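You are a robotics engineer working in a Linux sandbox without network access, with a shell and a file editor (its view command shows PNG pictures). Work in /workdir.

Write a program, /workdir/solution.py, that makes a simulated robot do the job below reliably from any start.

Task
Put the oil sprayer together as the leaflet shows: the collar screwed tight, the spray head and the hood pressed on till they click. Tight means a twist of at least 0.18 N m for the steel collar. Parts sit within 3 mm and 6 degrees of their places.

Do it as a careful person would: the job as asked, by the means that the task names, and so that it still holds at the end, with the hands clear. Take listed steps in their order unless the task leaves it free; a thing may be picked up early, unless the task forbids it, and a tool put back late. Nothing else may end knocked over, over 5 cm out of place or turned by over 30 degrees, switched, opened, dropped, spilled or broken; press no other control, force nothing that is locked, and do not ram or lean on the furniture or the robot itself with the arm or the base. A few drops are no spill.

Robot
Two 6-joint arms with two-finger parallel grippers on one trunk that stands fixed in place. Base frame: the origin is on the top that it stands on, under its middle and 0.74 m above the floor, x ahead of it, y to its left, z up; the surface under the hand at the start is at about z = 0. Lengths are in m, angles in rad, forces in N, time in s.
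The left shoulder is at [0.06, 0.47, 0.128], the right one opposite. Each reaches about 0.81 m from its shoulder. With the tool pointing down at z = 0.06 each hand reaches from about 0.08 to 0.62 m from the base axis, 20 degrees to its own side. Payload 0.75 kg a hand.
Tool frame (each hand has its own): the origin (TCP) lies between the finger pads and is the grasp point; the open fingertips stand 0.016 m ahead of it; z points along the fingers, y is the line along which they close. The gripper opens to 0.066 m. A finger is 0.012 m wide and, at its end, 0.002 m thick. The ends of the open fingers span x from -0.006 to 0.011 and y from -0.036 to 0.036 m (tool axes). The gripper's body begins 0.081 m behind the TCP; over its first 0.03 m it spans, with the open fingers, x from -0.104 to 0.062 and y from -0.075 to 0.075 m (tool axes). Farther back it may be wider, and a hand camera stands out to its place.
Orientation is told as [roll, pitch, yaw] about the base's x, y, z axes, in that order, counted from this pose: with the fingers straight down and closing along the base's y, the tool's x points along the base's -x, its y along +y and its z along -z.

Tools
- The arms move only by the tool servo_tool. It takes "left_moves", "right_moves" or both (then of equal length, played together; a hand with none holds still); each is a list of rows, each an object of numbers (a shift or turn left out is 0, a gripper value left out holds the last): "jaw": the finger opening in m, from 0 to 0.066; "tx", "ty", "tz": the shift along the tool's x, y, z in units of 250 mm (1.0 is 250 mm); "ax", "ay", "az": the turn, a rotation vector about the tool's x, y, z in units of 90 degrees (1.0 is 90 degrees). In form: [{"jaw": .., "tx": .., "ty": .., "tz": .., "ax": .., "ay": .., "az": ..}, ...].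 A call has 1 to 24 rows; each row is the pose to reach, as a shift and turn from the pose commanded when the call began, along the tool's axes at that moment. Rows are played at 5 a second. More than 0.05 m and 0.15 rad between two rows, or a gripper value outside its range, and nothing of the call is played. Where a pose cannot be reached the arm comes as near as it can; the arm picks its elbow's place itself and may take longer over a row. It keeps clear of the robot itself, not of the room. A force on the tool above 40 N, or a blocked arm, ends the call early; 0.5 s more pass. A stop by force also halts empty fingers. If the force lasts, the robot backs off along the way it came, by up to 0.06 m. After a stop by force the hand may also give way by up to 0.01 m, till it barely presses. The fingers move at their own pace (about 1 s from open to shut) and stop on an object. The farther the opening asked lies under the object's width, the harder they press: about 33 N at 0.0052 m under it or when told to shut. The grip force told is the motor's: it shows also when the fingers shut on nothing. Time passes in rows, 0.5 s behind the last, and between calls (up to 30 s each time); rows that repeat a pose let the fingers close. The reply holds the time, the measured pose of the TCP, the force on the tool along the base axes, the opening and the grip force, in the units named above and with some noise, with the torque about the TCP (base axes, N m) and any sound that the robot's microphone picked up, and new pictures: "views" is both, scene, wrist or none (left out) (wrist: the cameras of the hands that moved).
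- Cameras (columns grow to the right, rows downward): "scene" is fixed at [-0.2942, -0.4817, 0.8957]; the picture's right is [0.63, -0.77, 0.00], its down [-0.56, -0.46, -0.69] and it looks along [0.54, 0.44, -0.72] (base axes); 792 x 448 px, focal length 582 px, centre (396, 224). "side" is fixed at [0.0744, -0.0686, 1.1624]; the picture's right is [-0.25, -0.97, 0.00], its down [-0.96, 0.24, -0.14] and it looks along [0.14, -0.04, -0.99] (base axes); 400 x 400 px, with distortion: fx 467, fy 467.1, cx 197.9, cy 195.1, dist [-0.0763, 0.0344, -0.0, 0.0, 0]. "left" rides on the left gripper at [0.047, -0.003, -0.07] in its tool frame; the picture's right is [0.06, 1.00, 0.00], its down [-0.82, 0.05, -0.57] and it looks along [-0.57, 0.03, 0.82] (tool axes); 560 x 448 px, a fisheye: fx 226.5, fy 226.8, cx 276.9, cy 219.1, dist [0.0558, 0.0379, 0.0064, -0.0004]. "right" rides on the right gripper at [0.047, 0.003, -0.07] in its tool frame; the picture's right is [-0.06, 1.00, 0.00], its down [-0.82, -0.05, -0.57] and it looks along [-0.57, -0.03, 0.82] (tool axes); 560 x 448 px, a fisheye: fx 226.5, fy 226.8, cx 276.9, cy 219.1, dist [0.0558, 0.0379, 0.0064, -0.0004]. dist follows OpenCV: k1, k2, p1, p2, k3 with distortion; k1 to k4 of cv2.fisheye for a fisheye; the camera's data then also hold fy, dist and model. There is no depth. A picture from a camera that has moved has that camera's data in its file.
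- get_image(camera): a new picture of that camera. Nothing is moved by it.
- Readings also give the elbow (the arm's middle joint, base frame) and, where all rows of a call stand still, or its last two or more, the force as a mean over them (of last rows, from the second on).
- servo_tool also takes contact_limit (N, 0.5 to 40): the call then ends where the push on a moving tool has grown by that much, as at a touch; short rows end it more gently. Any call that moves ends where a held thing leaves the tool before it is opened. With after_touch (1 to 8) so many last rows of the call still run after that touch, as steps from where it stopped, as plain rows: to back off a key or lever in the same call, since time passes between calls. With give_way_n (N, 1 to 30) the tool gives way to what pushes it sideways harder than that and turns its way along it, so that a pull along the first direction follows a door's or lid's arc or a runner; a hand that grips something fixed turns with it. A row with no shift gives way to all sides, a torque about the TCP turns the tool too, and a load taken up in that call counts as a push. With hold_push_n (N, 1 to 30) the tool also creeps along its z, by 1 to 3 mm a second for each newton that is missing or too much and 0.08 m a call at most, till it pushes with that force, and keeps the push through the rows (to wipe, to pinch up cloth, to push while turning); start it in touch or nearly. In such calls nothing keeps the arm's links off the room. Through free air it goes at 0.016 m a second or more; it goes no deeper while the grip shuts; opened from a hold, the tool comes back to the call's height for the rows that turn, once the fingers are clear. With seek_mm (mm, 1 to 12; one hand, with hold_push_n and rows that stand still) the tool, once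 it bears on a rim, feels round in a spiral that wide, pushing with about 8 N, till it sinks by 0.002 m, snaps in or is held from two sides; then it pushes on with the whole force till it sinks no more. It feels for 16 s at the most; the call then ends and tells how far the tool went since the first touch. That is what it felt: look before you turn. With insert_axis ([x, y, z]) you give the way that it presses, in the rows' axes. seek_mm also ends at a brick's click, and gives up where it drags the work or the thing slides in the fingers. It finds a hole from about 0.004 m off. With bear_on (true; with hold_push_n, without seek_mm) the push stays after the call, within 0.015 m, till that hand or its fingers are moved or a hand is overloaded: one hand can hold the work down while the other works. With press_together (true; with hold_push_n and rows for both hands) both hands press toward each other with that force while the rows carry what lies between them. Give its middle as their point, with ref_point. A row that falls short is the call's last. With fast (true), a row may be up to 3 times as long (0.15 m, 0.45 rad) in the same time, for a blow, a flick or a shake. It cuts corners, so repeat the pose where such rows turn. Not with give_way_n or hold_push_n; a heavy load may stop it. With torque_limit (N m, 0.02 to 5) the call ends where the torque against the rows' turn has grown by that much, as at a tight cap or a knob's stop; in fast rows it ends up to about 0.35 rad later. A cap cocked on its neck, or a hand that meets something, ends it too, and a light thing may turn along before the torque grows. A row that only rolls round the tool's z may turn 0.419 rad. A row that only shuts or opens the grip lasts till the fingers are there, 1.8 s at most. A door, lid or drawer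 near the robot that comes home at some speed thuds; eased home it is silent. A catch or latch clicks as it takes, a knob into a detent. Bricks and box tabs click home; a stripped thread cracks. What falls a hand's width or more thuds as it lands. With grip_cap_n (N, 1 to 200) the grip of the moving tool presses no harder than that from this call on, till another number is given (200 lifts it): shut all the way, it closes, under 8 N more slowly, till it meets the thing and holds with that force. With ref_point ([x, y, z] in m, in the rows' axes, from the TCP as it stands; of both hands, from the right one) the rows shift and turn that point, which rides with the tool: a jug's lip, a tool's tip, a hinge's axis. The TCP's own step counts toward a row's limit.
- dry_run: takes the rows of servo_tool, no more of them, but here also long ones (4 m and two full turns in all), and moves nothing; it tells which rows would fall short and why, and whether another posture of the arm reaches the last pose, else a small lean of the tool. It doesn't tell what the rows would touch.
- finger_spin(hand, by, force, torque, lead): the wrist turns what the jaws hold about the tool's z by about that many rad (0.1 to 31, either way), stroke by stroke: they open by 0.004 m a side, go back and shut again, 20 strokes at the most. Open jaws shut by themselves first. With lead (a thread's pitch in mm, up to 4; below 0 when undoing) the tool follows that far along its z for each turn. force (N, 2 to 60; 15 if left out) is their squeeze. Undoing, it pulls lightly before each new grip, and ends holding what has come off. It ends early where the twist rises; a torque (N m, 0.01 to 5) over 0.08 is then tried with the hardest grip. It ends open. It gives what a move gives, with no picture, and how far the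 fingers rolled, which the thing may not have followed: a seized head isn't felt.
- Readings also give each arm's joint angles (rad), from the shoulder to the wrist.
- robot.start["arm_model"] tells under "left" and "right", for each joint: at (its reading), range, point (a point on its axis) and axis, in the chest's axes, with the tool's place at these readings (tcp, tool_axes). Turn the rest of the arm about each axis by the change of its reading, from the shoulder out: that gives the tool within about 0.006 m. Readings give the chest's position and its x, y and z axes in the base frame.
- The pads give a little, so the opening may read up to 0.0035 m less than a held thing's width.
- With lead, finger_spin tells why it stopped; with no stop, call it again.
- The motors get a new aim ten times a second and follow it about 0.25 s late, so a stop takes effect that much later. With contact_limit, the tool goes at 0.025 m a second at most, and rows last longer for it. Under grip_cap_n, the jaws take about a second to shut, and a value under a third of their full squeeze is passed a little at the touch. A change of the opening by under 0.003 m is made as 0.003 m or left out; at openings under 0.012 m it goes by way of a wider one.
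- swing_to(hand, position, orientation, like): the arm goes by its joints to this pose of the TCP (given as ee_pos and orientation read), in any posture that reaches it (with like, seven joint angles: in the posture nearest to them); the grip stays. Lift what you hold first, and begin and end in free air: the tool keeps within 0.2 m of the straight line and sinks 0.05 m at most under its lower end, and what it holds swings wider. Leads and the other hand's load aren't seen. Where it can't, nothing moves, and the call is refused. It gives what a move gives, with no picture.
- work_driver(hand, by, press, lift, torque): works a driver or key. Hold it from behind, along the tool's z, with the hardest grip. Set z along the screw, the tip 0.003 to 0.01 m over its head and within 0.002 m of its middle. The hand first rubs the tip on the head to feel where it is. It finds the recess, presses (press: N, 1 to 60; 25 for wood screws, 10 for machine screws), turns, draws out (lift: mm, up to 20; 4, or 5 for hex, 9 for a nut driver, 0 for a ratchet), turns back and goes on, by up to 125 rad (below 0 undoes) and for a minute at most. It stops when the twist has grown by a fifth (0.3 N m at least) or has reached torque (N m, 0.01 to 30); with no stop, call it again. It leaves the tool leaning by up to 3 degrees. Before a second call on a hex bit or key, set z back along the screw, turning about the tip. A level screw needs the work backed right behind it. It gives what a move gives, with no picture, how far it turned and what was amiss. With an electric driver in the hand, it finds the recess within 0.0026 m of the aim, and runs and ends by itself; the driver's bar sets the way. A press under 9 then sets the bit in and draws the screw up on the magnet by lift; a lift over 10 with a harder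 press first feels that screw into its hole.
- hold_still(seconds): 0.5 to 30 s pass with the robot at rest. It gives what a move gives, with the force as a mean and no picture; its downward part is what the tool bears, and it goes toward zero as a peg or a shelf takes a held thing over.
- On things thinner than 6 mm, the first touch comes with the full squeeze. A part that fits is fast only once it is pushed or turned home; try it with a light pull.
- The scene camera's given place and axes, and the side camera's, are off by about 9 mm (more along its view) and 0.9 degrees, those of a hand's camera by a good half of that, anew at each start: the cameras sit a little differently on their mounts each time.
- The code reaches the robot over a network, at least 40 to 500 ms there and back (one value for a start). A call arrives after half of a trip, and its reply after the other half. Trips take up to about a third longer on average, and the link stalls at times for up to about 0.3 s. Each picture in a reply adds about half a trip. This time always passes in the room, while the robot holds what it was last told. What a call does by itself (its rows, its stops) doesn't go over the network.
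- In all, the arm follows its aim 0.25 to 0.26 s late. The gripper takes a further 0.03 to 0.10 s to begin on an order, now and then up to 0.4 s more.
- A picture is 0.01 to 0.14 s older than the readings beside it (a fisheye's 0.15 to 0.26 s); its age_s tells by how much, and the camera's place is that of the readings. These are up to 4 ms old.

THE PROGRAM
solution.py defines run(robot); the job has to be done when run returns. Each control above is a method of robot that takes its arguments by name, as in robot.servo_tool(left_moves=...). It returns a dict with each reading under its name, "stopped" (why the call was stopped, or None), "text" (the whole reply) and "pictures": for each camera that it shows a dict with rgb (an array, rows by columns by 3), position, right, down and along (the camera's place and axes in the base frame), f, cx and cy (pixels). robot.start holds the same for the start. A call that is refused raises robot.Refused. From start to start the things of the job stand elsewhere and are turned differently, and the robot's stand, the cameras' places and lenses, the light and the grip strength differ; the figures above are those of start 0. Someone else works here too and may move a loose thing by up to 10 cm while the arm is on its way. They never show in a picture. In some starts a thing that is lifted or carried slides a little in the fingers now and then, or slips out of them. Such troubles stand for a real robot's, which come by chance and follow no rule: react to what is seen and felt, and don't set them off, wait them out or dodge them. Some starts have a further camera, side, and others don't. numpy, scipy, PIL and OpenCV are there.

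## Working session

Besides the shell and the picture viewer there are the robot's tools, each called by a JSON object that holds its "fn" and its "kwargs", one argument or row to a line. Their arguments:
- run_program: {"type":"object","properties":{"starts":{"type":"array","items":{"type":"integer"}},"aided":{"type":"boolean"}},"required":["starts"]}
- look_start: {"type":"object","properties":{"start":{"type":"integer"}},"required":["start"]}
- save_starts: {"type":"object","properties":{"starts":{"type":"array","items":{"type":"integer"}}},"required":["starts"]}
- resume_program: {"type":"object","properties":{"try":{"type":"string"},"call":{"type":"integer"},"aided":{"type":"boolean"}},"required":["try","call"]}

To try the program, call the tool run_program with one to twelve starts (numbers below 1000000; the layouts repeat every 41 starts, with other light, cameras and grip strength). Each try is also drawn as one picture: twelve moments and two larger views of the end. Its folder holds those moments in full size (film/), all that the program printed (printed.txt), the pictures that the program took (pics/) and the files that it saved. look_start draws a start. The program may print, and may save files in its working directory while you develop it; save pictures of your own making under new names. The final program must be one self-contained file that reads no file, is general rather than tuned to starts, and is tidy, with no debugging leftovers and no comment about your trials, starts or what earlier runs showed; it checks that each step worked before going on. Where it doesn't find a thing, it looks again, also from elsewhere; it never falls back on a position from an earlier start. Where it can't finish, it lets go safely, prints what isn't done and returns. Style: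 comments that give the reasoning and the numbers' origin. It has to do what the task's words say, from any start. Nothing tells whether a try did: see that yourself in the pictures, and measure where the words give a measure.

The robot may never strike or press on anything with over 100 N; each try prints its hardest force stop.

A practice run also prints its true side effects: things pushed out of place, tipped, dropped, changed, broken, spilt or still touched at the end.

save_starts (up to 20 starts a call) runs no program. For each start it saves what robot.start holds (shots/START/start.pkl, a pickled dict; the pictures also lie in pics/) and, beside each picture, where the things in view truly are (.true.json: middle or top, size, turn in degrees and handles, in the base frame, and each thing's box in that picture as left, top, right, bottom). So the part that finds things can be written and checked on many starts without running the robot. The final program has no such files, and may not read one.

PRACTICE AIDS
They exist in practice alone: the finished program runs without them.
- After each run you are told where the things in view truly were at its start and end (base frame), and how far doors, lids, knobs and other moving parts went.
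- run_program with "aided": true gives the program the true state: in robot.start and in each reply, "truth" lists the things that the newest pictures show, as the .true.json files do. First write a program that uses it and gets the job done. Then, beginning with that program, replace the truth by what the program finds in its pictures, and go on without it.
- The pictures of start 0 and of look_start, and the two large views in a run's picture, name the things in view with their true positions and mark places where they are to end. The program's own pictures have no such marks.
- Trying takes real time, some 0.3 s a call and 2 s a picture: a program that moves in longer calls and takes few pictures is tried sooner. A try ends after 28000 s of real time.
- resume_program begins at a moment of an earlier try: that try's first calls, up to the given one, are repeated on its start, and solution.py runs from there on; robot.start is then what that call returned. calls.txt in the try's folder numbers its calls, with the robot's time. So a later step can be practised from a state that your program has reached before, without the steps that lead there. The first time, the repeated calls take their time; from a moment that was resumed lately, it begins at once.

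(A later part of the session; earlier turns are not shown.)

View /workdir/shots/20/pics/000_scene.png

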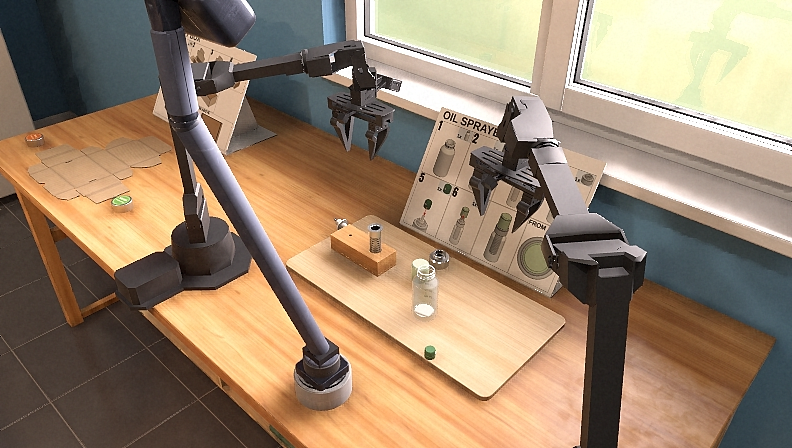

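```bash
cd /workdir && wc -l src/* && cat src/00_head.py src/10_arm.py
```

```text
   66 src/00_head.py
  249 src/10_arm.py
  141 src/20_view.py
  189 src/30_shapes.py
   94 src/35_fit.py
   75 src/40_search.py
  125 src/50_bench.py
  284 src/60_plan.py
  153 src/70_hands.py
  243 src/80_job.py
 1619 total
"""Puts the oil sprayer together: filter tube, pump, collar, spray head, hood."""
from collections import namedtuple
from functools import cache, cached_property
from itertools import product

import cv2
import numpy as np
from scipy.spatial.distance import cdist
from scipy.spatial.transform import Rotation

UP = np.array([0.0, 0.0, 1.0])


class Trouble(Exception):
    """A step did not work out."""


# ---------------------------------------------------------------- small maths

def unit(v):
    return v / (np.linalg.norm(v, axis=-1, keepdims=True) + 1e-12)


def norm(v):
    return np.linalg.norm(v, axis=-1)


def turn(vector):
    """Rotation matrix of a rotation vector."""
    return cv2.Rodrigues(np.asarray(vector, float))[0]


def turn_of(matrix):
    return Rotation.from_matrix(matrix).as_rotvec()


def rx(a):
    c, s = np.cos(a), np.sin(a)
    return np.array([[1, 0, 0], [0, c, -s], [0, s, c]])


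def ry(a):
    c, s = np.cos(a), np.sin(a)
    return np.array([[c, 0, s], [0, 1, 0], [-s, 0, c]])


def rz(a):
    c, s = np.cos(a), np.sin(a)
    return np.array([[c, -s, 0], [s, c, 0], [0, 0, 1]])


def cross(a, b):
    return np.stack([a[..., 1] * b[..., 2] - a[..., 2] * b[..., 1],
                     a[..., 2] * b[..., 0] - a[..., 0] * b[..., 2],
                     a[..., 0] * b[..., 1] - a[..., 1] * b[..., 0]], -1)


def dot(a, b):
    return (a * b).sum(-1)


def attitude(yaw=0.0, lean=0.0):
    """Tool axes. Without lean the fingers point down, and at yaw 0 the camera looks ahead.
    The lean is about the jaws' line; above 0 it raises the camera's side."""
    return rz(yaw) @ np.diag([-1.0, 1.0, -1.0]) @ ry(lean)


# ---------------------------------------------------------------- the arms

# Link lengths as robot.start["arm_model"] gives them: the elbow's set-off, upper arm,
# forearm, wrist to TCP. The three wrist axes meet in a point.
SET_OFF, UPPER_ARM, FOREARM, HAND = 0.0596, 0.3, 0.3, 0.1995
REAL_JOINTS = [0, 1, 3, 4, 5, 6]      # the readings' third joint is a dummy
OPEN = 0.066
# How far each joint yields to a torque (rad per N m). Shoulder and elbow are measured, by
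# pushing down with 22 N; the wrist's motors are half as strong.
YIELD = np.array([0.003, 0.003, 0.003, 0.006, 0.006, 0.006])


def row(shift=(0, 0, 0), swing=(0, 0, 0), jaw=None):
    """A servo_tool row from a shift (m) and a turn (rad) in the tool's axes."""
    numbers = dict(zip(("tx", "ty", "tz", "ax", "ay", "az"), np.r_[np.divide(shift, 0.25), np.divide(swing, np.pi / 2)].tolist()))
    return numbers if jaw is None else dict(numbers, jaw=float(jaw))


class Arm:
    """One arm: what its motors read, where it truly is, and how to get it somewhere."""

    def __init__(self, rig, name):
        self.rig, self.name = rig, name
        self.side = 1 if name == "left" else -1
        model = rig.reply["arm_model"][name]
        self.shoulder = np.add(model["point"][1], rig.reply["chest position"]).round(3)
        # The left arm's roll joints count the other way round.
        self.sign = np.array([-1, 1, 1, -1, 1, -1]) if name == "left" else np.ones(6)
        self.limit = np.abs(np.array(model["range"])[REAL_JOINTS]) * [-1, 1]
        self.limit[2, 0] *= -1
        # Found by calibrate(): six joint offsets, the camera's shift and turn on its
        # mount, and the give of shoulder, elbow and wrist per N m.
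        self.errors = np.zeros(15)
        self.mount = None
        self.q = np.array(rig.reply[name + "_joint angles"])[REAL_JOINTS] * self.sign
        self.read()
        self.way = np.zeros(6)        # which way each joint last turned
        self.load = None              # the part in the fingers, in the tool's frame
        self.way_out = None           # while it is down among things: the pose it came from

    # -- kinematics

    def chain(self, q):
        """Shoulder, elbow and wrist, the joint axes, and the TCP's place and axes."""
        r0 = rz(q[0])
        r1 = r0 @ ry(q[1])
        r2 = r1 @ ry(q[2] - np.pi / 2)
        r3 = r2 @ rx(q[3])
        r4 = r3 @ ry(q[4])
        elbow = self.shoulder + r1 @ [SET_OFF, 0, UPPER_ARM]
        wrist = elbow + FOREARM * r2[:, 0]
        axes = np.array([UP, r0[:, 1], r0[:, 1], r2[:, 0], r3[:, 1], r4[:, 0]])
        return elbow, wrist, axes, wrist + HAND * r4[:, 0], r4 @ rx(q[5]) @ ry(np.pi / 2)

    def inverse(self, place, axes):
        """Joint angles of a pose, with the wrist bent either way; none beyond reach."""
        w = place - HAND * axes[:, 2] - self.shoulder
        out, far, bone = np.hypot(w[0], w[1]), norm(w), np.hypot(SET_OFF, UPPER_ARM)
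        cosine = (far ** 2 + bone ** 2 - FOREARM ** 2) / (2 * far * bone)
        if cosine > 1:
            return []
        rise = np.arctan2(w[2], out) + np.arccos(cosine)
        q0, q1 = np.arctan2(w[1], w[0]), np.arctan2(UPPER_ARM, SET_OFF) - rise
        dip = -np.arctan2(w[2] - bone * np.sin(rise), out - bone * np.cos(rise))
        m = (rz(q0) @ ry(dip)).T @ axes @ ry(-np.pi / 2)
        return [np.array([q0, q1, dip - q1 + np.pi / 2, np.arctan2(s * m[1, 0], -s * m[2, 0]),
                          s * np.arccos(np.clip(m[0, 0], -1, 1)), np.arctan2(s * m[0, 1], s * m[0, 2])])
                for s in (1, -1)]

    def weight_torque(self, q):
        """The arm's weight on its joints (N m), from rough link masses."""
        elbow, wrist, axes, place, _ = self.chain(q)
        origins = np.array([self.shoulder, self.shoulder, elbow, wrist, wrist, wrist])
        torque = np.zeros(6)
        for n, mass, centre in ((2, 0.8, (self.shoulder + elbow) / 2), (3, 0.75, (elbow + wrist) / 2),
                                (6, 0.9, 0.58 * wrist + 0.42 * place)):
            torque[:n] += dot(cross(centre - origins[:n], -9.81 * mass * UP), axes[:n])
        return torque

    def slip(self, torque, errors=None):
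        """True joint angles less the read ones."""
        e = self.errors if errors is None else errors
        return e[:6] + np.array([0, e[12], e[13], 0, e[14], 0]) * torque

    def pose(self, q=None, slip=None):
        """The TCP's true place and axes at these readings."""
        q = self.q if q is None else q
        place, axes = self.chain(q + (self.slip(self.weight_torque(q)) if slip is None else slip))[3:]
        return self.rig.level @ place + self.rig.lift, self.rig.level @ axes

    def solve(self, place, axes, like, margin=0.04):
        """The readings at which the TCP truly has this pose, with the wrist nearest to
        `like`; None if there are none."""
        back = self.rig.level.T
        both = self.inverse(back @ (place - self.rig.lift), back @ axes)
        if not both:
            return None
        q = min(both, key=lambda q: np.abs(q - like)[3:5].sum())
        q = q - self.slip(self.weight_torque(q))
        inside = (q > self.limit[:, 0] + margin) & (q < self.limit[:, 1] - margin)
        return q if inside.all() else None

    # -- readings

    def read(self):
        reply, name = self.rig.reply, self.name
        axes = Rotation.from_euler("xyz", reply[name + "_orientation"]).as_matrix() @ attitude()
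        self.as_read = np.array(reply[name + "_ee_pos"]), axes
        self.q = self.exact(*self.as_read, np.array(reply[name + "_joint angles"])[REAL_JOINTS] * self.sign)
        self.gap = reply[name + "_finger_gap"]
        self.force = np.array(reply[name + "_force"]) #dev
        self.twist = reply[name + "_wrist_torque"][2]

    def jacobian(self, q, point=np.zeros(3)):
        """How each joint shifts a point that rides with the tool, and turns the tool."""
        elbow, wrist, joint_axes, place, axes = self.chain(q)
        origins = np.array([self.shoulder, self.shoulder, elbow, wrist, wrist, wrist])
        return np.vstack([cross(joint_axes, place + axes @ point - origins).T, joint_axes.T])

    def exact(self, place, axes, q):
        """Sharpens joint readings (2 mrad steps) by the TCP's pose (0.1 mm steps)."""
        now, now_axes = self.chain(q)[3:]
        rows = np.vstack([self.jacobian(q) * np.repeat([1, 0.2], 3)[:, None], 0.05 * np.eye(6)])
        miss = np.r_[place - now, 0.2 * turn_of(axes @ now_axes.T), np.zeros(6)]
        return q + np.linalg.lstsq(rows, miss, rcond=None)[0]

    # -- moving

    def play(self, q):
        """How far each joint rests behind its command, from friction (rad). Measured by
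        turning the joints to and fro; the shoulder's grows with its load."""
        return np.array([0.0015, 0.007 + 0.0017 * self.weight_torque(q)[1], 0.0065, 0.0012, 0.0028, 0.001])

    def follow(self, path, jaw=None, **options):
        """Takes the joints through the readings in `path`. Each command leads its joint by
        the joint's play, so that a joint that turns round does not stand idle. At the end
        the lead is taken back, or the arm would creep on by 0.3 mm a second."""
        for first in range(0, len(path), 22):
            at, way, aims = self.q, np.zeros(6), []
            for q in path[first:first + 22]:
                moves = np.abs(q - at) > 0.0008
                way, at = np.where(moves, np.sign(q - at), way), np.where(moves, q, at)
                aims.append(at + way * self.play(at))
            self.way = np.where(way != 0, way, self.way)
            start, start_axes = self.chain(self.q)[3:]
            poses = [self.chain(aim)[3:] for aim in aims + [aims[-1], at]]
            self.servo([row(start_axes.T @ (place - start), turn_of(start_axes.T @ axes), jaw) for place, axes in poses],
                       **options)

    def servo(self, rows, **options):
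        """Plays rows. Any stop is trouble, but for one on a torque limit that was asked for."""
        reply = self.rig.call("servo_tool", **{self.name + "_moves": rows}, **options)
        stop = reply["stopped"] or ("out of reach" if "out of reach" in reply["text"] else "")
        if stop and not ("torque_limit" in options and "torque" in stop):
            raise Trouble(f"the {self.name} arm was stopped: {stop}")
        return reply

    def line_path(self, place, axes, step=0.025, start=None):
        """Readings along a straight line to a true pose; None where the arm cannot follow."""
        q = self.q if start is None else start
        here, here_axes = self.pose(q)
        swing = turn_of(axes @ here_axes.T)
        count = int(max(norm(place - here) / step, norm(swing) / 0.1)) + 1
        path = []
        for share in np.arange(1, count + 1) / count:
            last, q = q, self.solve(here + share * (place - here), turn(share * swing) @ here_axes, q)
            if q is None or np.abs(q - last).max() > 0.35:
                return None
            path.append(q)
        return path

    def joint_path(self, goal, start=None):
        """Readings along a straight line in joint angles, within a row's limits."""
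        start = self.q if start is None else start
        poses = [self.chain(start + share * (goal - start))[3:] for share in np.linspace(0, 1, 9)]
        pace = max(max(norm(b[0] - a[0]) / 0.025, norm(turn_of(a[1].T @ b[1])) / 0.11)
                   for a, b in zip(poses, poses[1:]))
        count = int(8 * pace) + 1
        return [start + (goal - start) * k / count for k in range(1, count + 1)]

    def line(self, place, axes, step=0.025, **options):
        path = self.line_path(place, axes, step)
        if path is None:
            raise Trouble(f"the {self.name} arm cannot follow the line")
        self.follow(path, **options)

    def settle(self, place, axes, point=np.zeros(3), across=0.0009, height=0.0015):
        """Corrects until a point that rides with the tool is where this pose puts it, to
        within `across` and `height`, and the tool's axes are right to a degree. A joint that
        turns round lands off by up to a third of its play, so each correction uses the set
        of joints that promises the least error."""
        weights = 1 / np.array([across, across, height, 0.02, 0.02, 0.02])
        for _ in range(5):
            now, now_axes = self.pose()
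            miss = weights * np.r_[place + axes @ point - now - now_axes @ point, turn_of(axes @ now_axes.T)]
            if norm(miss) < 1:
                return
            rows, options = weights[:, None] * self.jacobian(self.q, point), []
            for used in product((0, 1), repeat=6):
                step = np.linalg.lstsq(np.vstack([rows * used, 10 * np.eye(6)]), np.r_[miss, np.zeros(6)], rcond=None)[0]
                scatter = norm(rows.T) * used * (0.0005 + 0.2 * self.play(self.q) * (step * self.way < 0))
                options.append((np.hypot(norm(rows @ step - miss), norm(scatter)), step))
            self.follow(self.joint_path(self.q + min(options[1:], key=lambda option: option[0])[1]))
        say('settle failed',miss/weights*1000) #dev

    def press(self, goal, force):
        """Goes to the readings `goal` and bears down there. The arm yields a mm per newton,
        so each joint is led by what it will yield; that keeps the tool from tilting. The
        push is taken back in the same call. Returns what was heard."""
        lead = YIELD * (self.jacobian(self.q)[:3].T @ (-force * UP))
        path = [self.q + share * (goal + lead - self.q) for share in np.linspace(0.1, 1, 10)]
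        self.follow(path + [goal + share * lead for share in (1, 1, 1, 1, 1, 0.75, 0.5, 0.25, 0)])
        return self.rig.reply.get("heard") or ""

    def jaws(self, gap, force=200):
        self.servo([row(jaw=gap)] * 4, grip_cap_n=force)

    def holds(self, width):
        """The pads give, so the opening reads up to 3.5 mm less than the width held."""
        return -0.005 < self.gap - width < 0.002

    def look(self):
        """A picture from this hand, with the readings of that moment."""
        return View(self, self.servo([row()], views="wrist")["pictures"][self.name])


class Rig:
    """The robot, with its last reply."""

    def __init__(self, robot):
        self.robot, self.reply = robot, robot.start
        # The calibrated arms agree with each other, but the table may lie a few mm and
        # mrad off in their frame. This turn and shift put it at z = 0.
        self.level, self.lift = np.eye(3), np.zeros(3)
        self.arms = [Arm(self, "left"), Arm(self, "right")]

    def call(self, tool, **arguments):
        try:
            self.reply = getattr(self.robot, tool)(**arguments)
        except self.robot.Refused as refusal:
            raise Trouble(f"a call was refused: {refusal}") from None
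        for arm in self.arms:
            arm.read()
        return self.reply

    def other(self, arm):
        return self.arms[arm is self.arms[0]]
```

```bash
cd /workdir && cat src/60_plan.py
```

```text
# ---------------------------------------------------------------- planning

PAD = np.array([0.0025, 0.0, 0.010])      # where the pads touch: on their middle line, 6 mm from the tips
HOVER = 0.05      # a hand comes down on a part, and takes it up, over this height

# Balls (x, y, z, radius) that cover the hand behind the fingers with 5 mm to spare: the
# jaws' rail, their motor, the camera, the box opposite it, the wrist.
HAND_BODY = np.array([(x, y, -0.086, 0.019) for x in (-0.008, 0.008) for y in np.linspace(-0.063, 0.063, 7)]
                     + [(-0.013, 0, -0.114, 0.036), (0.05, 0, -0.082, 0.019), (0.032, 0, -0.1, 0.024),
                        (-0.088, 0, -0.117, 0.039), (-0.055, 0, -0.12, 0.026), (0, 0, -0.16, 0.048), (0, 0, -0.2, 0.05)])
_SECTIONS = np.array([[(x, y, z) for x in (x0, (x0 + x1) / 2, x1) for y in ys] for z, x0, x1, ys in FINGER])
FINGER_POINTS = np.concatenate([np.linspace(a, b, 2, endpoint=False) for a, b in zip(_SECTIONS, _SECTIONS[1:])]).reshape(-1, 3)
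FINGER_BALLS = np.array([(0.003, 0.002, 0.009, 0.009), (0.002, 0.006, -0.005, 0.013), (0, 0.012, -0.025, 0.021),
                         (0.002, 0.015, -0.05, 0.028)])
NO_BALLS = np.zeros((0, 4))


class Grip:
    """A way to hold a part: at this height and width (mm), the fingers' direction this many
    degrees from its axis at least and at most. `drop`: how far above its seat it is let
    go (mm), so that the fingers stay over the bottle's rim."""

    def __init__(self, height, width, least, most, drop=0):
        self.height, self.width, self.drop = height / 1000, width / 1000, drop / 1000
        self.angles = [np.radians(a) for a in range(-180, 180, 10) if least <= abs(a) <= most]
        self.opening = min(self.width + 0.018, OPEN)

    def held(self, shape, angle):
        axes = ry(np.pi + angle)
        return Placed(shape, PAD - self.height * axes[:, 2], axes)


GRIPS = {BOTTLE: [Grip(103.5, 34, 0, 90), Grip(73, 52, 0, 90)],                      # neck, body
         FILTER: [Grip(87, 33, 0, 30, drop=15), Grip(68, 24, 50, 100, drop=37)],      # flange, tube
         PUMP: [Grip(99, 16, 0, 80, drop=1), Grip(72, 16.5, 70, 100, drop=28)],       # hub, body
         COLLAR: [Grip(9.5, 44, 0, 180)], HEAD: [Grip(9.5, 20, 0, 180)], HOOD: [Grip(20, 38, 0, 180)]}

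# A pose with the readings from which the hand comes to it; a way to carry a part from one
# stance to another; and who turns the collar while who holds the bottle.
Stance = namedtuple("Stance", "cost place axes above", defaults=(np.inf, None, None, None))
Carry = namedtuple("Carry", "cost arm grip held take put", defaults=(np.inf,) + (None,) * 5)
Screwing = namedtuple("Screwing", "cost arm turn hold")
STROKE = 2.4      # rad; short enough for the turning hand's box to stay away from the holding hand
COLLAR_GRIP = 0.0135      # high on the collar's 20.5 mm band, which keeps the two hands apart


def cheapest(choices):
    return min(choices, key=lambda choice: choice[0])


def skin(thing):
    """Points all over a part, as balls without radius."""
    part = thing.shape.part
    rings = np.r_[part.profile, (part.walls[:, :2] + part.walls[:, 2:]) / 2]
    angle = np.linspace(0, 2 * np.pi, 8, endpoint=False)[:, None]
    points = np.dstack(np.broadcast_arrays(rings[:, 1] * np.cos(angle), rings[:, 1] * np.sin(angle), rings[:, 0]))
    points = thing.origin + points.reshape(-1, 3) @ thing.axes.T
    return np.c_[points, 0 * points[:, 0]]


def arm_balls(arm, q, gap, coarse=False):
    """Balls that cover forearm, hand and fingers at these readings. `coarse` takes a
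    few large ones for the fingers, which is close enough between the two arms."""
    place, axes = arm.pose(q)
    finger = (FINGER_BALLS if coarse else np.c_[FINGER_POINTS, 0 * FINGER_POINTS[:, 0]]) + [0, gap / 2, 0, 0]
    balls = np.r_[HAND_BODY, finger, finger * [1, -1, 1, 1]]
    balls[:, :3] = place + balls[:, :3] @ axes.T
    elbow, wrist = arm.chain(q)[:2]
    return np.r_[balls, np.c_[np.linspace(elbow, wrist, 6), np.full(6, 0.045)]]


def apart(balls, others):
    """The least gap between two sets of balls."""
    return (cdist(balls[:, :3], others[:, :3]) - others[:, 3] - balls[:, 3:]).min(initial=1.0)


def tool_poses(thing, held):
    """The tool's poses, all round a part's axis, at which it holds the part like this."""
    for spin in np.linspace(0, 2 * np.pi, 24, endpoint=False):
        axes = thing.axes @ rz(spin) @ held.axes.T
        yield thing.origin - axes @ held.origin, axes


def strain(arm, q):
    """How awkward a posture is: nearly stretched, the wrist nearly straight or much
    twisted, or a joint near its end."""
    spare = np.minimum(q - arm.limit[:, 0], arm.limit[:, 1] - q)
    return (3 * max(0.9 - q[2], 0) + 6 * max(0.35 - abs(q[4]), 0) + 0.2 * abs(q[3]) + 0.05 * abs(q[5])
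            + 3 * np.maximum(0.3 - spare, 0).sum())


def parked(arm):
    """Readings with the arm folded above its own side of the table."""
    return np.array([-0.35 * arm.side, -0.55, 1.95, 0.0, 1.74, 0.0])


DETOURS = [(0.06, 0.0), (0.12, 0.0), (0.19, 0.0), (0.0, 0.07), (0.06, 0.11)]


def drawn_back(arm, q, rise, back):
    """Readings with the tool higher and back along its fingers, and as much nearer to the
    shoulder as the reach demands."""
    place, axes = arm.pose(q)
    inward = unit((arm.shoulder - place) * [1, 1, 0])
    for pull in np.arange(0, 0.2, 0.02):
        moved = arm.solve(place + rise * UP - back * axes[:, 2] + pull * inward, axes, q)
        if moved is not None and moved[2] > min(q[2], 0.8) - 0.05:
            return moved
    return q


class Planner(Bench):
    """Chooses poses and routes. A choice has a cost; about 1 is a slight drawback."""

    def stance(self, arm, poses, gap, rise=HOVER, back=0.0, without=(), others=NO_BALLS):
        """The best of these poses to come to from `rise` higher and `back` behind it.
        `without`: parts that do not count as in the way; `others`: balls that do."""
        best = Stance()
        for place, axes in poses:
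            away = rise * UP - back * axes[:, 2]
            top = arm.solve(place + away, axes, EASY, 0.1)
            low = None if top is None else arm.solve(place, axes, top, 0.1)
            if low is None or np.abs(top - low).max() > 0.3 + 6 * norm(away):
                continue
            cost = max(strain(arm, top), strain(arm, low)) + 3 * abs(axes[2, 1])
            if cost < best.cost:
                balls = arm_balls(arm, low, gap)
                swept = np.concatenate([balls + np.r_[shift, 0] for shift in np.linspace(0 * away, away, 3)])
                room = min(self.room(swept, without, ground=False).min(), apart(arm_balls(arm, low, gap, True), others))
                # The fingertips have to come close to what a part rests on, so that gap counts less.
                ground = min(self.things[BOARD].distance(balls[:, :3]) - balls[:, 3]).clip(max=min(balls[:, 2] - balls[:, 3]))
                cost += 0.02 / room + 0.005 / ground if min(room, ground) > 0.0015 else np.inf
                best = cheapest([best, Stance(cost, place, axes, top)])
        return best

    def route(self, arm, goal):
        """The shortest route that leaves room, by way of poses above or behind both ends, or
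        of the parking pose; None if there is none."""
        other = self.rig.other(arm)
        others = arm_balls(other, other.q, other.gap, True)
        stops = [arm.q, goal, parked(arm)] + [drawn_back(arm, q, rise, back) for q in (arm.q, goal) for rise, back in DETOURS]

        def room(q):
            balls = arm_balls(arm, q, arm.gap)
            if arm.load:
                balls = np.r_[balls, skin(arm.load.carried(*arm.pose(q)))]
            return min(self.room(balls).min(), apart(arm_balls(arm, q, arm.gap, True), others))

        least = min(room(arm.q) - 0.003, room(goal) - 0.003, 0.003)

        @cache
        def leg(a, b):
            path = arm.joint_path(stops[b], stops[a]) if np.abs(stops[b] - stops[a]).max() > 1e-3 else []
            gaps = np.array([room(q) for q in path])
            return 0.1 * len(path) + np.sum(np.where(gaps > least, (np.maximum(0.025 - gaps, 0) / 0.015) ** 3, np.inf)), path

        count, best = len(DETOURS), (np.inf, None)
        routes = [(0, first, *middle, last, 1) for first in (0, *range(3, 3 + count)) for middle in ((), (2,))
                  for last in (1, *range(3 + count, 3 + 2 * count))]
        for route in routes:
            cost, path = 0.0, []
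            for a, b in zip(route, route[1:]):
                if a != b and cost < best[0]:
                    # A row's rest at each corner keeps the arm from cutting it.
                    cost, path = cost + leg(a, b)[0] + 0.3, path + leg(a, b)[1] + [stops[b]]
            best = cheapest([best, (cost, path)])
            if best[0] < 0.11 * len(path):
                break
        return best[1]

    def carry(self, thing, goal, mounting=False):
        """The best arm and grip to take a part from where it rests to `goal`."""
        part, best = thing.shape.part, Carry()
        # Once the collar is on, it covers the bottle's neck.
        grips = GRIPS[part][1:] if part is BOTTLE and COLLAR in thing.shape.seats else GRIPS[part]
        for arm, (grip, angle) in product(self.rig.arms, [(grip, angle) for grip in grips for angle in grip.angles]):
            # A cap is pressed on from above: a leaning wrist would have to bear the push.
            if mounting and part in (HEAD, HOOD) and abs(angle) > 0.55:
                continue
            held, drop = grip.held(thing.shape, angle), grip.drop * mounting
            ends = [(thing, HOVER, [part]), (goal, HOVER, [part])]
            if mounting:
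                ends[1] = goal.moved(drop * UP), ENTRY[part] + 0.012 - REST[part] - drop, [part, BOTTLE]
            cost, stances = 50 * drop, []
            for at, rise, without in ends:
                # Those poses count whose fingers point at most level, and the steeper the better.
                poses = [pose for pose in tool_poses(at, held) if pose[1][2, 2] < 0.1 and abs(pose[1][2, 1]) < 0.3]
                if poses and cost < best.cost:
                    stances.append(self.stance(arm, poses, grip.opening, rise, without=without))
                    cost += stances[-1].cost + 2 * (1 + max(pose[1][2, 2] for pose in poses))
            if len(stances) == 2 and cost < best.cost:
                best = Carry(cost, arm, grip, held, *stances)
        return best

    def mounting(self, thing):
        """The best way to take a part straight onto the bottle."""
        goal = self.things[BOTTLE].origin + REST[thing.shape] * UP
        return self.carry(thing, Placed(thing.shape, goal, np.eye(3)), True)

    def detour(self, part):
        """The best way to set a part down so that it is easier to mount, and what that costs
        in all. A hand turns a part by a quarter at most, so one that is upside down is laid
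        on its side first, and stood up in a second go."""
        thing, choices = self.things[part], []
        ways = {INVERTED: [LYING], STANDING: [STANDING], LYING: [LYING] if part is PUMP else [STANDING]}[way_of(thing)]
        for spot, way in product(self.free_spots(part, max(part.length / 2, part.radius), 3), ways):
            for yaw in np.arange(0, 2 * np.pi, np.pi / 4) if way == LYING else [0.0]:
                goal = resting(part, way, spot, yaw)
                carry = self.carry(thing, goal)
                if carry.arm:
                    on = self.carry(goal, resting(part, STANDING, spot)) if way_of(thing) == INVERTED else self.mounting(goal)
                    choices.append((carry.cost + min(on.cost, 20), carry))
        return cheapest(choices + [(np.inf, Carry())])

    def free_spots(self, part, size, count):
        """Spots on the board, 4 cm or more apart, that both hands reach with ease and that
        leave room round something of this radius; the best come first."""
        spots = np.array([(x, y, BOARD_TOP) for x in np.arange(0.14, 0.34, 0.01) for y in np.arange(-0.2, 0.201, 0.01)])
        low, high = (self.room(np.c_[spots + up * UP, 0 * spots[:, 0]], [part], ground=False) - size for up in (0.015, 0.09))
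        far = np.max([norm((spots - arm.shoulder)[:, :2]) for arm in self.rig.arms], 0)
        cost = (0.03 / np.maximum(low, 1e-4) + 0.05 / np.maximum(high, 1e-4) + 30 * np.maximum(0.2 - spots[:, 0], 0)
                + (50 if part is BOTTLE else 5) * np.maximum(far - 0.51, 0))
        cost[self.things[BOARD].distance(spots - UP) > -size - 0.01] = np.inf
        for _ in range(count):
            spot = spots[cost.argmin()]
            cost[norm(spots - spot) < 0.04] = np.inf
            yield spot

    def over_bottle(self, arm, height):
        """The stance in which a hand grips from straight above what is at this height on the bottle."""
        place = self.things[BOTTLE].origin + (height + PAD[2]) * UP
        return self.stance(arm, [(place, attitude(yaw)) for yaw in np.arange(0, 2 * np.pi, 0.2)], OPEN, without=[BOTTLE])

    def screwing(self):
        """The best stances for the hand that turns the collar and for the one that holds the
        bottle. That one lies nearly level, its camera just over the board and its box just
        under the other hand."""
        foot, choices = self.things[BOTTLE].origin, []
        poses = [(foot + height * UP - 0.004 * attitude(yaw, lean)[:, 2], attitude(yaw, lean))
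                 for yaw in np.arange(0, 2 * np.pi, 0.2) for lean, height in ((-1.3, 0.056), (-1.4, 0.066), (-1.48, 0.073))]
        for arm in self.rig.arms:
            turning = self.over_bottle(arm, REST[COLLAR] + COLLAR_GRIP)
            if turning.cost < np.inf:
                low = arm.solve(turning.place - (REST[COLLAR] - HOME[COLLAR]) * UP, turning.axes, turning.above)
                swept = np.concatenate([arm_balls(arm, low + roll * np.eye(6)[5], 0.056, True)
                                        for roll in np.linspace(-STROKE / 2, STROKE / 2, 7)])
                room = self.room(swept, [BOTTLE]).min()
                # Both hands' balls have 5 mm to spare; one such margin is enough here.
                hold = self.stance(self.rig.other(arm), poses, OPEN, 0.0, 0.06, [BOTTLE], swept - [0, 0, 0, 0.005])
                choices.append(Screwing(turning.cost + hold.cost + (0.02 / room if room > 0 else np.inf), arm, turning, hold))
        return cheapest(choices + [Screwing(np.inf, None, None, None)])

    def outlook(self, foot, steps):
        """What these steps of the job would cost with the bottle standing there."""
        real, self.things = self.things, dict(self.things)
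        seats, cost = dict(real[BOTTLE].shape.seats), 0.0
        for part in steps:
            self.things[BOTTLE] = Placed(Stack(seats), foot, np.eye(3))
            if part in self.things:
                cost += min(self.mounting(self.things[part]).cost, 8)      # 8: about what a detour costs
                del self.things[part]
            if part is COLLAR:
                cost += self.screwing().cost
            seats[part] = HOME[part]
        self.things = real
        return cost

    def lookouts(self, arm, point, others=NO_BALLS):
        """Two postures in which a hand's camera is level with a point and sees it from
        directions well apart, the nearer one first. `others`: balls to keep clear of."""
        found = []
        for yaw, lean, far in product(np.arange(0, 2 * np.pi, 0.2), (-0.9, -1.2, -1.5), (0.135, 0.165)):
            axes = attitude(yaw, lean)
            place = point - far * rz(yaw)[:, 0] + 0.01 * UP - axes @ arm.mount[0]
            stance = self.stance(arm, [(place, axes)], OPEN, 0, others=others)
            if stance.cost < np.inf:
                found.append((stance.cost + 30 * far, yaw, stance.above))
        if not found:
            raise Trouble("there is no place to watch from")
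        first, second = min(product(found, repeat=2),
                            key=lambda two: two[0][0] + two[1][0] + 1.5 / (np.sin(two[0][1] - two[1][1]) ** 2 + 0.05))
        say('lookouts',round(first[1],1),round(second[1],1),'cost %.1f %.1f'%(first[0],second[0])) #dev
        return sorted((first[2], second[2]), key=lambda q: norm(q - arm.q))
```

```bash
cd /workdir && cat src/70_hands.py src/80_job.py
```

```text
# ---------------------------------------------------------------- handling

# The least quality of a close look's fit that counts as seeing the part.
SEEN = {BOTTLE: 0.0, FILTER: 0.0, PUMP: 0.0, COLLAR: 0.0, HEAD: 0.0, HOOD: 0.0}


class Hands(Planner):
    """The moves that the job is made of."""

    def travel(self, arm, goal):
        path = self.route(arm, goal)
        if path is None:
            raise Trouble(f"there is no free way for the {arm.name} arm")
        arm.follow(path)

    def park(self, arm):
        if np.abs(arm.q - parked(arm)).max() > 0.1:
            self.travel(arm, parked(arm))

    def withdraw(self, arm):
        """Goes straight back to where the hand came from."""
        if arm.way_out:
            arm.line(*arm.way_out, 0.012)
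            arm.way_out = None

    def release(self, arm, opening):
        arm.jaws(opening)
        arm.load = None
        self.withdraw(arm)

    def come_down(self, arm, stance, part, height, offset):
        """Comes down on a part, looking again on the way, until the point `offset` of the
        tool is on the part's axis at this height."""
        self.travel(arm, stance.above)
        thing, axes, views = self.things[part], stance.axes, []
        for rise, doubt in ((0.015, 0.004), (0.0, 0.0015)):
            views.append(arm.look())
            seen = self.refit(thing, views, doubt)
            note('down',part,seen,thing) #dev
            if seen.quality < SEEN[part] or way_of(seen) != way_of(thing):
                raise Trouble(f"the {part.name} is not where it was")
            if way_of(thing) == LYING:
                axes = turn(cross(thing.axis, seen.axis)) @ axes
            thing = self.things[part] = seen
            place = thing.at(height) - axes @ offset
            arm.way_out = place + HOVER * UP, axes
            arm.line(place + rise * UP, axes, 0.012)
        arm.settle(place, axes)

    def take(self, carry):
        """Picks a part up."""
        arm, grip, part = carry.arm, carry.grip, carry.held.shape.part
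        self.park(self.rig.other(arm))
        arm.jaws(grip.opening)
        self.come_down(arm, carry.take, part, grip.height, PAD)
        arm.jaws(0.0)
        st(arm,'gripped') #dev
        if not arm.holds(grip.width):
            raise Trouble(f"the {part.name} is not between the fingers")
        arm.load = carry.held
        self.carried = carry._replace(take=Stance(0, *arm.pose(), arm.solve(*arm.way_out, arm.q, 0)))
        del self.things[part]
        self.withdraw(arm)

    def still_holds(self, arm):
        if not arm.holds(self.carried.grip.width):
            raise Trouble(f"the {arm.load.shape.name} has slipped")

    def set_down(self, arm, stance):
        """Sets down what the hand holds; a millimetre too deep, so that it surely stands."""
        self.travel(arm, stance.above)
        self.still_holds(arm)
        arm.way_out = stance.place + HOVER * UP, stance.axes
        arm.line(stance.place + 0.01 * UP, stance.axes, 0.012)
        arm.line(stance.place - 0.001 * UP, stance.axes, 0.004)
        thing = arm.load.carried(stance.place, stance.axes)
        self.release(arm, self.carried.grip.opening)
        # A round part may have turned in the fingers, so its spin is set anew.
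        way, spot = way_of(thing), np.r_[thing.middle[:2], self.floor(thing.middle)]
        self.things[thing.shape.part] = resting(thing.shape, way, spot, np.arctan2(thing.axis[1], thing.axis[0]) * (way == LYING))

    def move(self, carry):
        """Takes a part to another place on the board."""
        part = carry.held.shape.part
        say('move',part.name,'cost %.1f'%carry.cost,carry.arm.name,carry.grip.height,carry.held.axis,'to',carry.put.place) #dev
        self.take(carry)
        self.set_down(carry.arm, carry.put)
        seen = self.refit(self.things[part], [carry.arm.look()])
        note('set',part,seen,self.things[part]) #dev
        if seen.quality < SEEN[part]:
            raise Trouble(f"the {part.name} did not stay where it was set down")
        self.things[part] = seen.moved((self.things[part].middle - seen.middle) * UP)

    def watch(self, arm, views, doubt):
        """Finds the bottle, and the part that an arm holds over it, in the other hand's
        views from the side. One view tells nothing about the distance."""
        bottle, (place, axes) = self.things[BOTTLE], arm.pose()
        fingers, held = Placed(Fingers(arm.gap), place, axes), arm.load.carried(place, axes)
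        across = cross(unit((bottle.origin - views[0].centre) * [1, 1, 0]), UP)
        level = [doubt * across, doubt * cross(across, UP)][:len(views)]
        seen = fit(bottle, views, freedom(level + [doubt / 2 * UP]), bottle.at(bottle.shape.length), [fingers])
        # A part can slide down between the pads, and swing about the line between them.
        part = fit(held, views, freedom(level + [doubt * UP], [3 * doubt * axes[:, 0], 12 * doubt * axes[:, 1]]),
                   place + axes @ PAD, [fingers, seen])
        note('watch%d'%len(views),BOTTLE,seen,bottle,views,[fingers]); note('watch%d'%len(views),held.shape,part,held,views,[fingers,seen]) #dev
        self.things[BOTTLE], arm.load = seen, part.gripped(place, axes)
        return norm((part.origin - seen.origin)[:2])

    def aimed(self, arm, height):
        """The pose in which the held part is upright on the bottle's axis, its foot at this height."""
        axes = arm.pose()[1]
        axes = turn(cross(axes @ arm.load.axis, UP)) @ axes
        return self.things[BOTTLE].origin + height * UP - axes @ arm.load.origin, axes

    def bring(self, carry):
        """Holds a part just over its entry, lined up with the help of the other hand's camera."""
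        arm, part, watcher = carry.arm, carry.held.shape, self.rig.other(carry.arm)
        self.travel(arm, carry.put.above)
        low = arm.solve(carry.put.place, carry.put.axes, arm.q)
        others = np.concatenate([arm_balls(arm, q, OPEN, True) for q in (arm.q, (arm.q + low) / 2, low)])
        lookouts = self.lookouts(watcher, self.things[BOTTLE].at(ENTRY[part]), others)
        for _ in range(3):
            views = []
            for q in sorted(lookouts, key=lambda q: norm(q - watcher.q)):
                self.travel(watcher, q)
                views.append(watcher.look())
            self.still_holds(arm)
            self.watch(arm, views, 0.003)
            arm.way_out = self.aimed(arm, ENTRY[part] + 0.012)
            arm.line(*self.aimed(arm, ENTRY[part] + 0.005), 0.004)
            arm.settle(*self.aimed(arm, ENTRY[part] + 0.004), arm.load.origin)
            off = self.watch(arm, [watcher.look()], 0.001)
            say('off %.1f'%(off*1000)) #dev
            if off < 0.002:
                return
        raise Trouble(f"the {part.name} could not be lined up")

    def lower(self, arm, height):
        """Lowers the held part, slowly where it enters. The arm is soft, so a part that
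        catches shows by staying high, after a push of a few newtons."""
        part = arm.load.shape
        for stop, step in ((max(ENTRY[part] - 0.008, height), 0.003), (min(height + 0.01, ENTRY[part] - 0.008), 0.006), (height, 0.003)):
            if self.foot(arm) > stop + 0.002 >= height:
                arm.line(*self.aimed(arm, max(stop, height)), step)
                say('lower',stop,self.things[BOTTLE].local(arm.load.carried(*arm.pose()).origin)*1000,arm.force) #dev
                if self.foot(arm) > stop + 0.005:
                    raise Trouble(f"the {part.name} catches on something")

    def foot(self, arm):
        """The height of the held part's foot over the bottle's."""
        return self.things[BOTTLE].local(arm.load.carried(*arm.pose()).origin)[2]


# ---------------------------------------------------------------- the job

# The least merit at which a search counts as having found a part.
FOUND = {HOOD: 0.15, HEAD: 0.2, FILTER: 0.12, BOTTLE: 0.0, PUMP: 0.09, COLLAR: 0.06}
PITCH, THREAD = 0.003, 4 * np.pi      # the collar sinks 6 mm in two turns
# The wrist reads about a quarter more than it gives, and 0.04 N m of friction on top. So
# this reading is some 0.3 N m at the collar: well over 0.18, and half of what the pads can give.
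TIGHT = 0.45
TRIES = 10


class Job(Hands):
    def __init__(self, rig):
        super().__init__(rig)
        self.seats = {}          # the parts on the bottle, with the heights of their feet
        self.todo = PARTS[1:]    # in the leaflet's order
        self.turned = 0.0        # how far the collar has been screwed on
        self.carried = None      # the latest Carry, with the stance in which the part was taken
        self.views = []

    # -- looking round

    def survey(self, number):
        """Looks over the table with both hands and finds what is on it. Each further survey
        is taken from other places, and from higher, as the sprayer has grown."""
        shift = np.array([0.02 * np.cos(2.4 * number), 0.04 * np.sin(2.4 * number), 0.03]) * (number > 0)
        views = []
        for arm in self.rig.arms:
            arm.follow(arm.joint_path(parked(arm)), OPEN)
        for arm in self.rig.arms:
            for q in survey_angles(arm, shift):
                arm.follow(arm.joint_path(q))
                views.append(arm.look())
            arm.follow(arm.joint_path(parked(arm)))
        if BLOCK not in self.things:
            self.views += views
            self.find_furniture(self.views, calibrate(self.rig.arms, self.views))
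        self.things = {shape: self.things[shape] for shape in (BOARD, BLOCK)}
        chart = Chart(views)
        # The plainest parts come first, so that they are not taken for the others.
        for part in FOUND:
            if part not in self.seats:
                thing, merit = self.search(Stack(self.seats) if part is BOTTLE else part, chart)
                say('search',part.name,'merit %.3f'%merit,thing and (way_of(thing),thing.middle,round(float(thing.quality),2))) #dev
                if merit > FOUND[part]:
                    self.things[part] = thing
        # The part that is next may have fallen into its place; confirm() will look.
        for part in (BOTTLE, *self.todo[1:]):
            if part not in self.things:
                raise Trouble(f"the {part.name} was not found")

    def set_seat(self, part, height):
        self.seats[part] = height
        foot = self.things[BOTTLE].origin
        self.things[BOTTLE] = resting(Stack(self.seats), STANDING, np.r_[foot[:2], self.floor(foot)])

    def confirm(self, part, watcher=None):
        """Looks from the side whether a part is on the bottle, and notes how high it sits."""
        bottle = self.things[BOTTLE]
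        if watcher is None:
            watcher, other = sorted(self.rig.arms, key=lambda arm: norm(arm.shoulder - bottle.origin))
            self.park(other)
            self.travel(watcher, self.lookouts(watcher, bottle.at(ENTRY[part]))[0])
        view, height = watcher.look(), self.seats.pop(part, REST[part])
        across = cross(unit((bottle.origin - view.centre) * [1, 1, 0]), UP)
        guess = Placed(part, bottle.at(height), np.eye(3))
        seen = fit(guess, [view], freedom([0.0015 * across, 0.002 * UP]), guess.middle, [Placed(Stack(self.seats), bottle.origin, bottle.axes)])
        note('confirm',part,seen,guess,[view],[Placed(Stack(self.seats), bottle.origin, bottle.axes)]) #dev
        self.set_seat(part, height)

    # -- the steps

    def place_bottle(self):
        """Moves the bottle to where both hands can work on it, unless it is well placed."""
        bottle = self.things[BOTTLE]
        reach = max(norm((bottle.origin - arm.shoulder)[:2]) for arm in self.rig.arms)
        choices = [(self.outlook(bottle.origin, self.todo), None)] if way_of(bottle) == STANDING and reach < 0.55 else []
        for spot in self.free_spots(BOTTLE, BOTTLE.radius, 4):
            carry = self.carry(bottle, resting(bottle.shape, STANDING, spot))
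            choices.append((self.outlook(spot, self.todo) + carry.cost + 3 * bool(self.seats), carry))
        say('bottle',[(round(c,1),k and k.put and k.put.place[:2]) for c,k in choices]) #dev
        cost, carry = cheapest(choices)
        if cost == np.inf:
            raise Trouble("there is no place to work on the bottle")
        if carry:
            self.move(carry)

    def mount(self, part):
        """Takes a part from the table and puts it on the bottle."""
        carry = self.mounting(self.things[part])
        for _ in range(3):
            cost, first = self.detour(part) if carry.cost > 6 else (np.inf, None)
            if cost < carry.cost:
                self.move(first)
                carry = self.mounting(self.things[part])
        if carry.cost == np.inf:
            raise Trouble(f"the {part.name} cannot be taken where it is")
        arm = carry.arm
        say('mount',part.name,'cost %.1f'%carry.cost,arm.name,carry.grip.height,carry.held.axis) #dev
        self.take(carry)
        self.bring(carry)
        self.lower(arm, REST[part] + carry.grip.drop)
        self.seats[part] = HOME[part] if part in (HEAD, HOOD) and self.snap_on(arm) else REST[part]
        self.release(arm, min(carry.grip.opening + 0.004, OPEN))
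        self.confirm(part, self.rig.other(arm))

    def snap_on(self, arm):
        """Presses the held cap home, harder each time up to the 30 N that a push fit may
        need; the way that it has yet to go adds up to 8 N. Tells whether it clicked."""
        goal = arm.solve(*self.aimed(arm, HOME[arm.load.shape]), arm.q, 0)
        for force in (12, 19, 26):
            heard = arm.press(goal, force)
            say('press',force,heard,self.things[BOTTLE].local(arm.load.carried(*arm.pose()).origin)*1000,arm.force) #dev
            if "snap" in heard or "click" in heard:
                return True
            goal = arm.q
        return False

    def press_again(self, part):
        """Grips a cap that sits on the bottle unclicked, and presses it home."""
        grip, height = GRIPS[part][0], self.seats[part] + GRIPS[part][0].height
        _, arm, stance = cheapest([(stance.cost, arm, stance) for arm in self.rig.arms for stance in [self.over_bottle(arm, height)]])
        if stance.cost == np.inf:
            raise Trouble(f"the {part.name} cannot be reached")
        self.park(self.rig.other(arm))
        arm.jaws(grip.opening)
        self.come_down(arm, stance, BOTTLE, height, PAD)
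        arm.jaws(0.0)
        arm.load = grip.held(part, 0.0)
        clicked = arm.holds(grip.width) and self.snap_on(arm)
        self.release(arm, grip.opening)
        if not clicked:
            raise Trouble(f"the {part.name} does not click")
        self.set_seat(part, HOME[part])

    def screw(self):
        """Screws the collar tight while the other hand holds the bottle."""
        cost, arm, turning, hold = self.screwing()
        if cost == np.inf:
            raise Trouble("there is no room to hold the bottle")
        holder = self.rig.other(arm)
        say('screw cost %.1f'%cost,arm.name,hold.place,hold.axes[:,2]) #dev
        self.park(arm)
        for hand in (holder, arm):
            hand.jaws(OPEN)
        self.travel(holder, hold.above)
        holder.way_out = holder.pose()
        holder.line(hold.place, hold.axes, 0.012)
        holder.jaws(0.0)
        st(holder,'holds') #dev
        if not holder.holds(2 * BOTTLE.radius):
            raise Trouble("the bottle is not between the fingers")
        # The collar's axis has to be the wrist's, or it would be swung round.
        self.come_down(arm, turning, BOTTLE, self.seats[COLLAR] + COLLAR_GRIP, PAD * UP)
        tight = self.tighten(arm, arm.q[5])
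        self.release(arm, OPEN)
        self.park(arm)
        self.release(holder, OPEN)
        if not tight:
            raise Trouble("the collar does not go tight")
        self.set_seat(COLLAR, HOME[COLLAR])

    def stroke(self, arm, start, by):
        """Takes a new grip at the roll `start` and turns the collar, until the twist rises.
        With 16 N the pads slip at 0.35 N m, which spares the thread when the stop comes late."""
        back = np.linspace(0, start - arm.q[5], 8)[1:]
        arm.servo([row(jaw=0.056)] * 2 + [row(swing=roll * UP, jaw=0.056) for roll in back])
        arm.jaws(0.0, 16)
        if not arm.holds(2 * COLLAR.radius):
            raise Trouble("the collar is not between the fingers")
        # The first stroke bears down a little, so that the thread takes.
        sink = PITCH * by / (2 * np.pi) + 0.0015 * (self.turned < STROKE / 2)
        start = arm.q[5]
        reply = arm.servo([row(share * sink * UP, share * by * UP) for share in np.linspace(0, 1, 25)[1:]],
                          torque_limit=0.12 if by > 0 else 0.5)
        self.turned += arm.q[5] - start
        say('stroke turned %.2f'%self.turned,'twist',arm.twist,'gap %.1f'%(arm.gap*1000),arm.pose()[0]*1000,bool(reply['stopped'])) #dev
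        return bool(reply["stopped"]) or arm.twist > 0.2

    def tighten(self, arm, middle):
        """Turns the collar in strokes about the roll `middle`. Tells whether it is tight."""
        for _ in range(12):
            if not self.stroke(arm, middle - STROKE / 2, STROKE):
                continue
            if self.turned < THREAD / 2:
                say('cocked?') #dev
            # With the full grip, each small step adds about 0.1 N m.
            for _ in range(8):
                arm.servo([row(swing=0.025 * UP)] * 2, grip_cap_n=200)
                say('twist',arm.twist) #dev
                if arm.twist > TIGHT:
                    return True
        return False

    def assemble(self):
        """Does the steps that are left."""
        self.place_bottle()
        while self.todo:
            dump(self) #dev
            part = self.todo[0]
            if part in self.things:
                self.mount(part)
            else:
                self.confirm(part)
            dump(self) #dev
            if self.seats[part] != HOME[part]:
                self.screw() if part is COLLAR else self.press_again(part)
            self.todo = self.todo[1:]

    def clear_hands(self):
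        """Empties both hands and parks them. A part that has entered its place is let go
        there; any other is put back where it was taken."""
        for arm in sorted(self.rig.arms, key=lambda arm: -arm.pose()[0][2]):
            if arm.load and not arm.holds(self.carried.grip.width):
                arm.load = None
            if arm.load and (arm.load.shape not in ENTRY or not arm.way_out or self.foot(arm) > ENTRY[arm.load.shape] - 0.006):
                self.withdraw(arm)
                self.park(self.rig.other(arm))
                self.set_down(arm, self.carried.take)
            elif arm.way_out:
                self.release(arm, min(arm.gap + 0.014, OPEN))
            self.park(arm)


def run(robot):
    job = Job(Rig(robot))
    for number in range(TRIES):
        try:
            if number:
                job.clear_hands()
            if job.todo:
                job.survey(number)
                dump(job) #dev
                job.assemble()
            job.clear_hands()
            print("The oil sprayer is put together.")
            return
        except Trouble as trouble:
            say('TROUBLE',trouble); dump(job) #dev
            print(f"Trouble: {trouble}.")
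    print("Not done:", ", ".join(part.name for part in job.todo))
```

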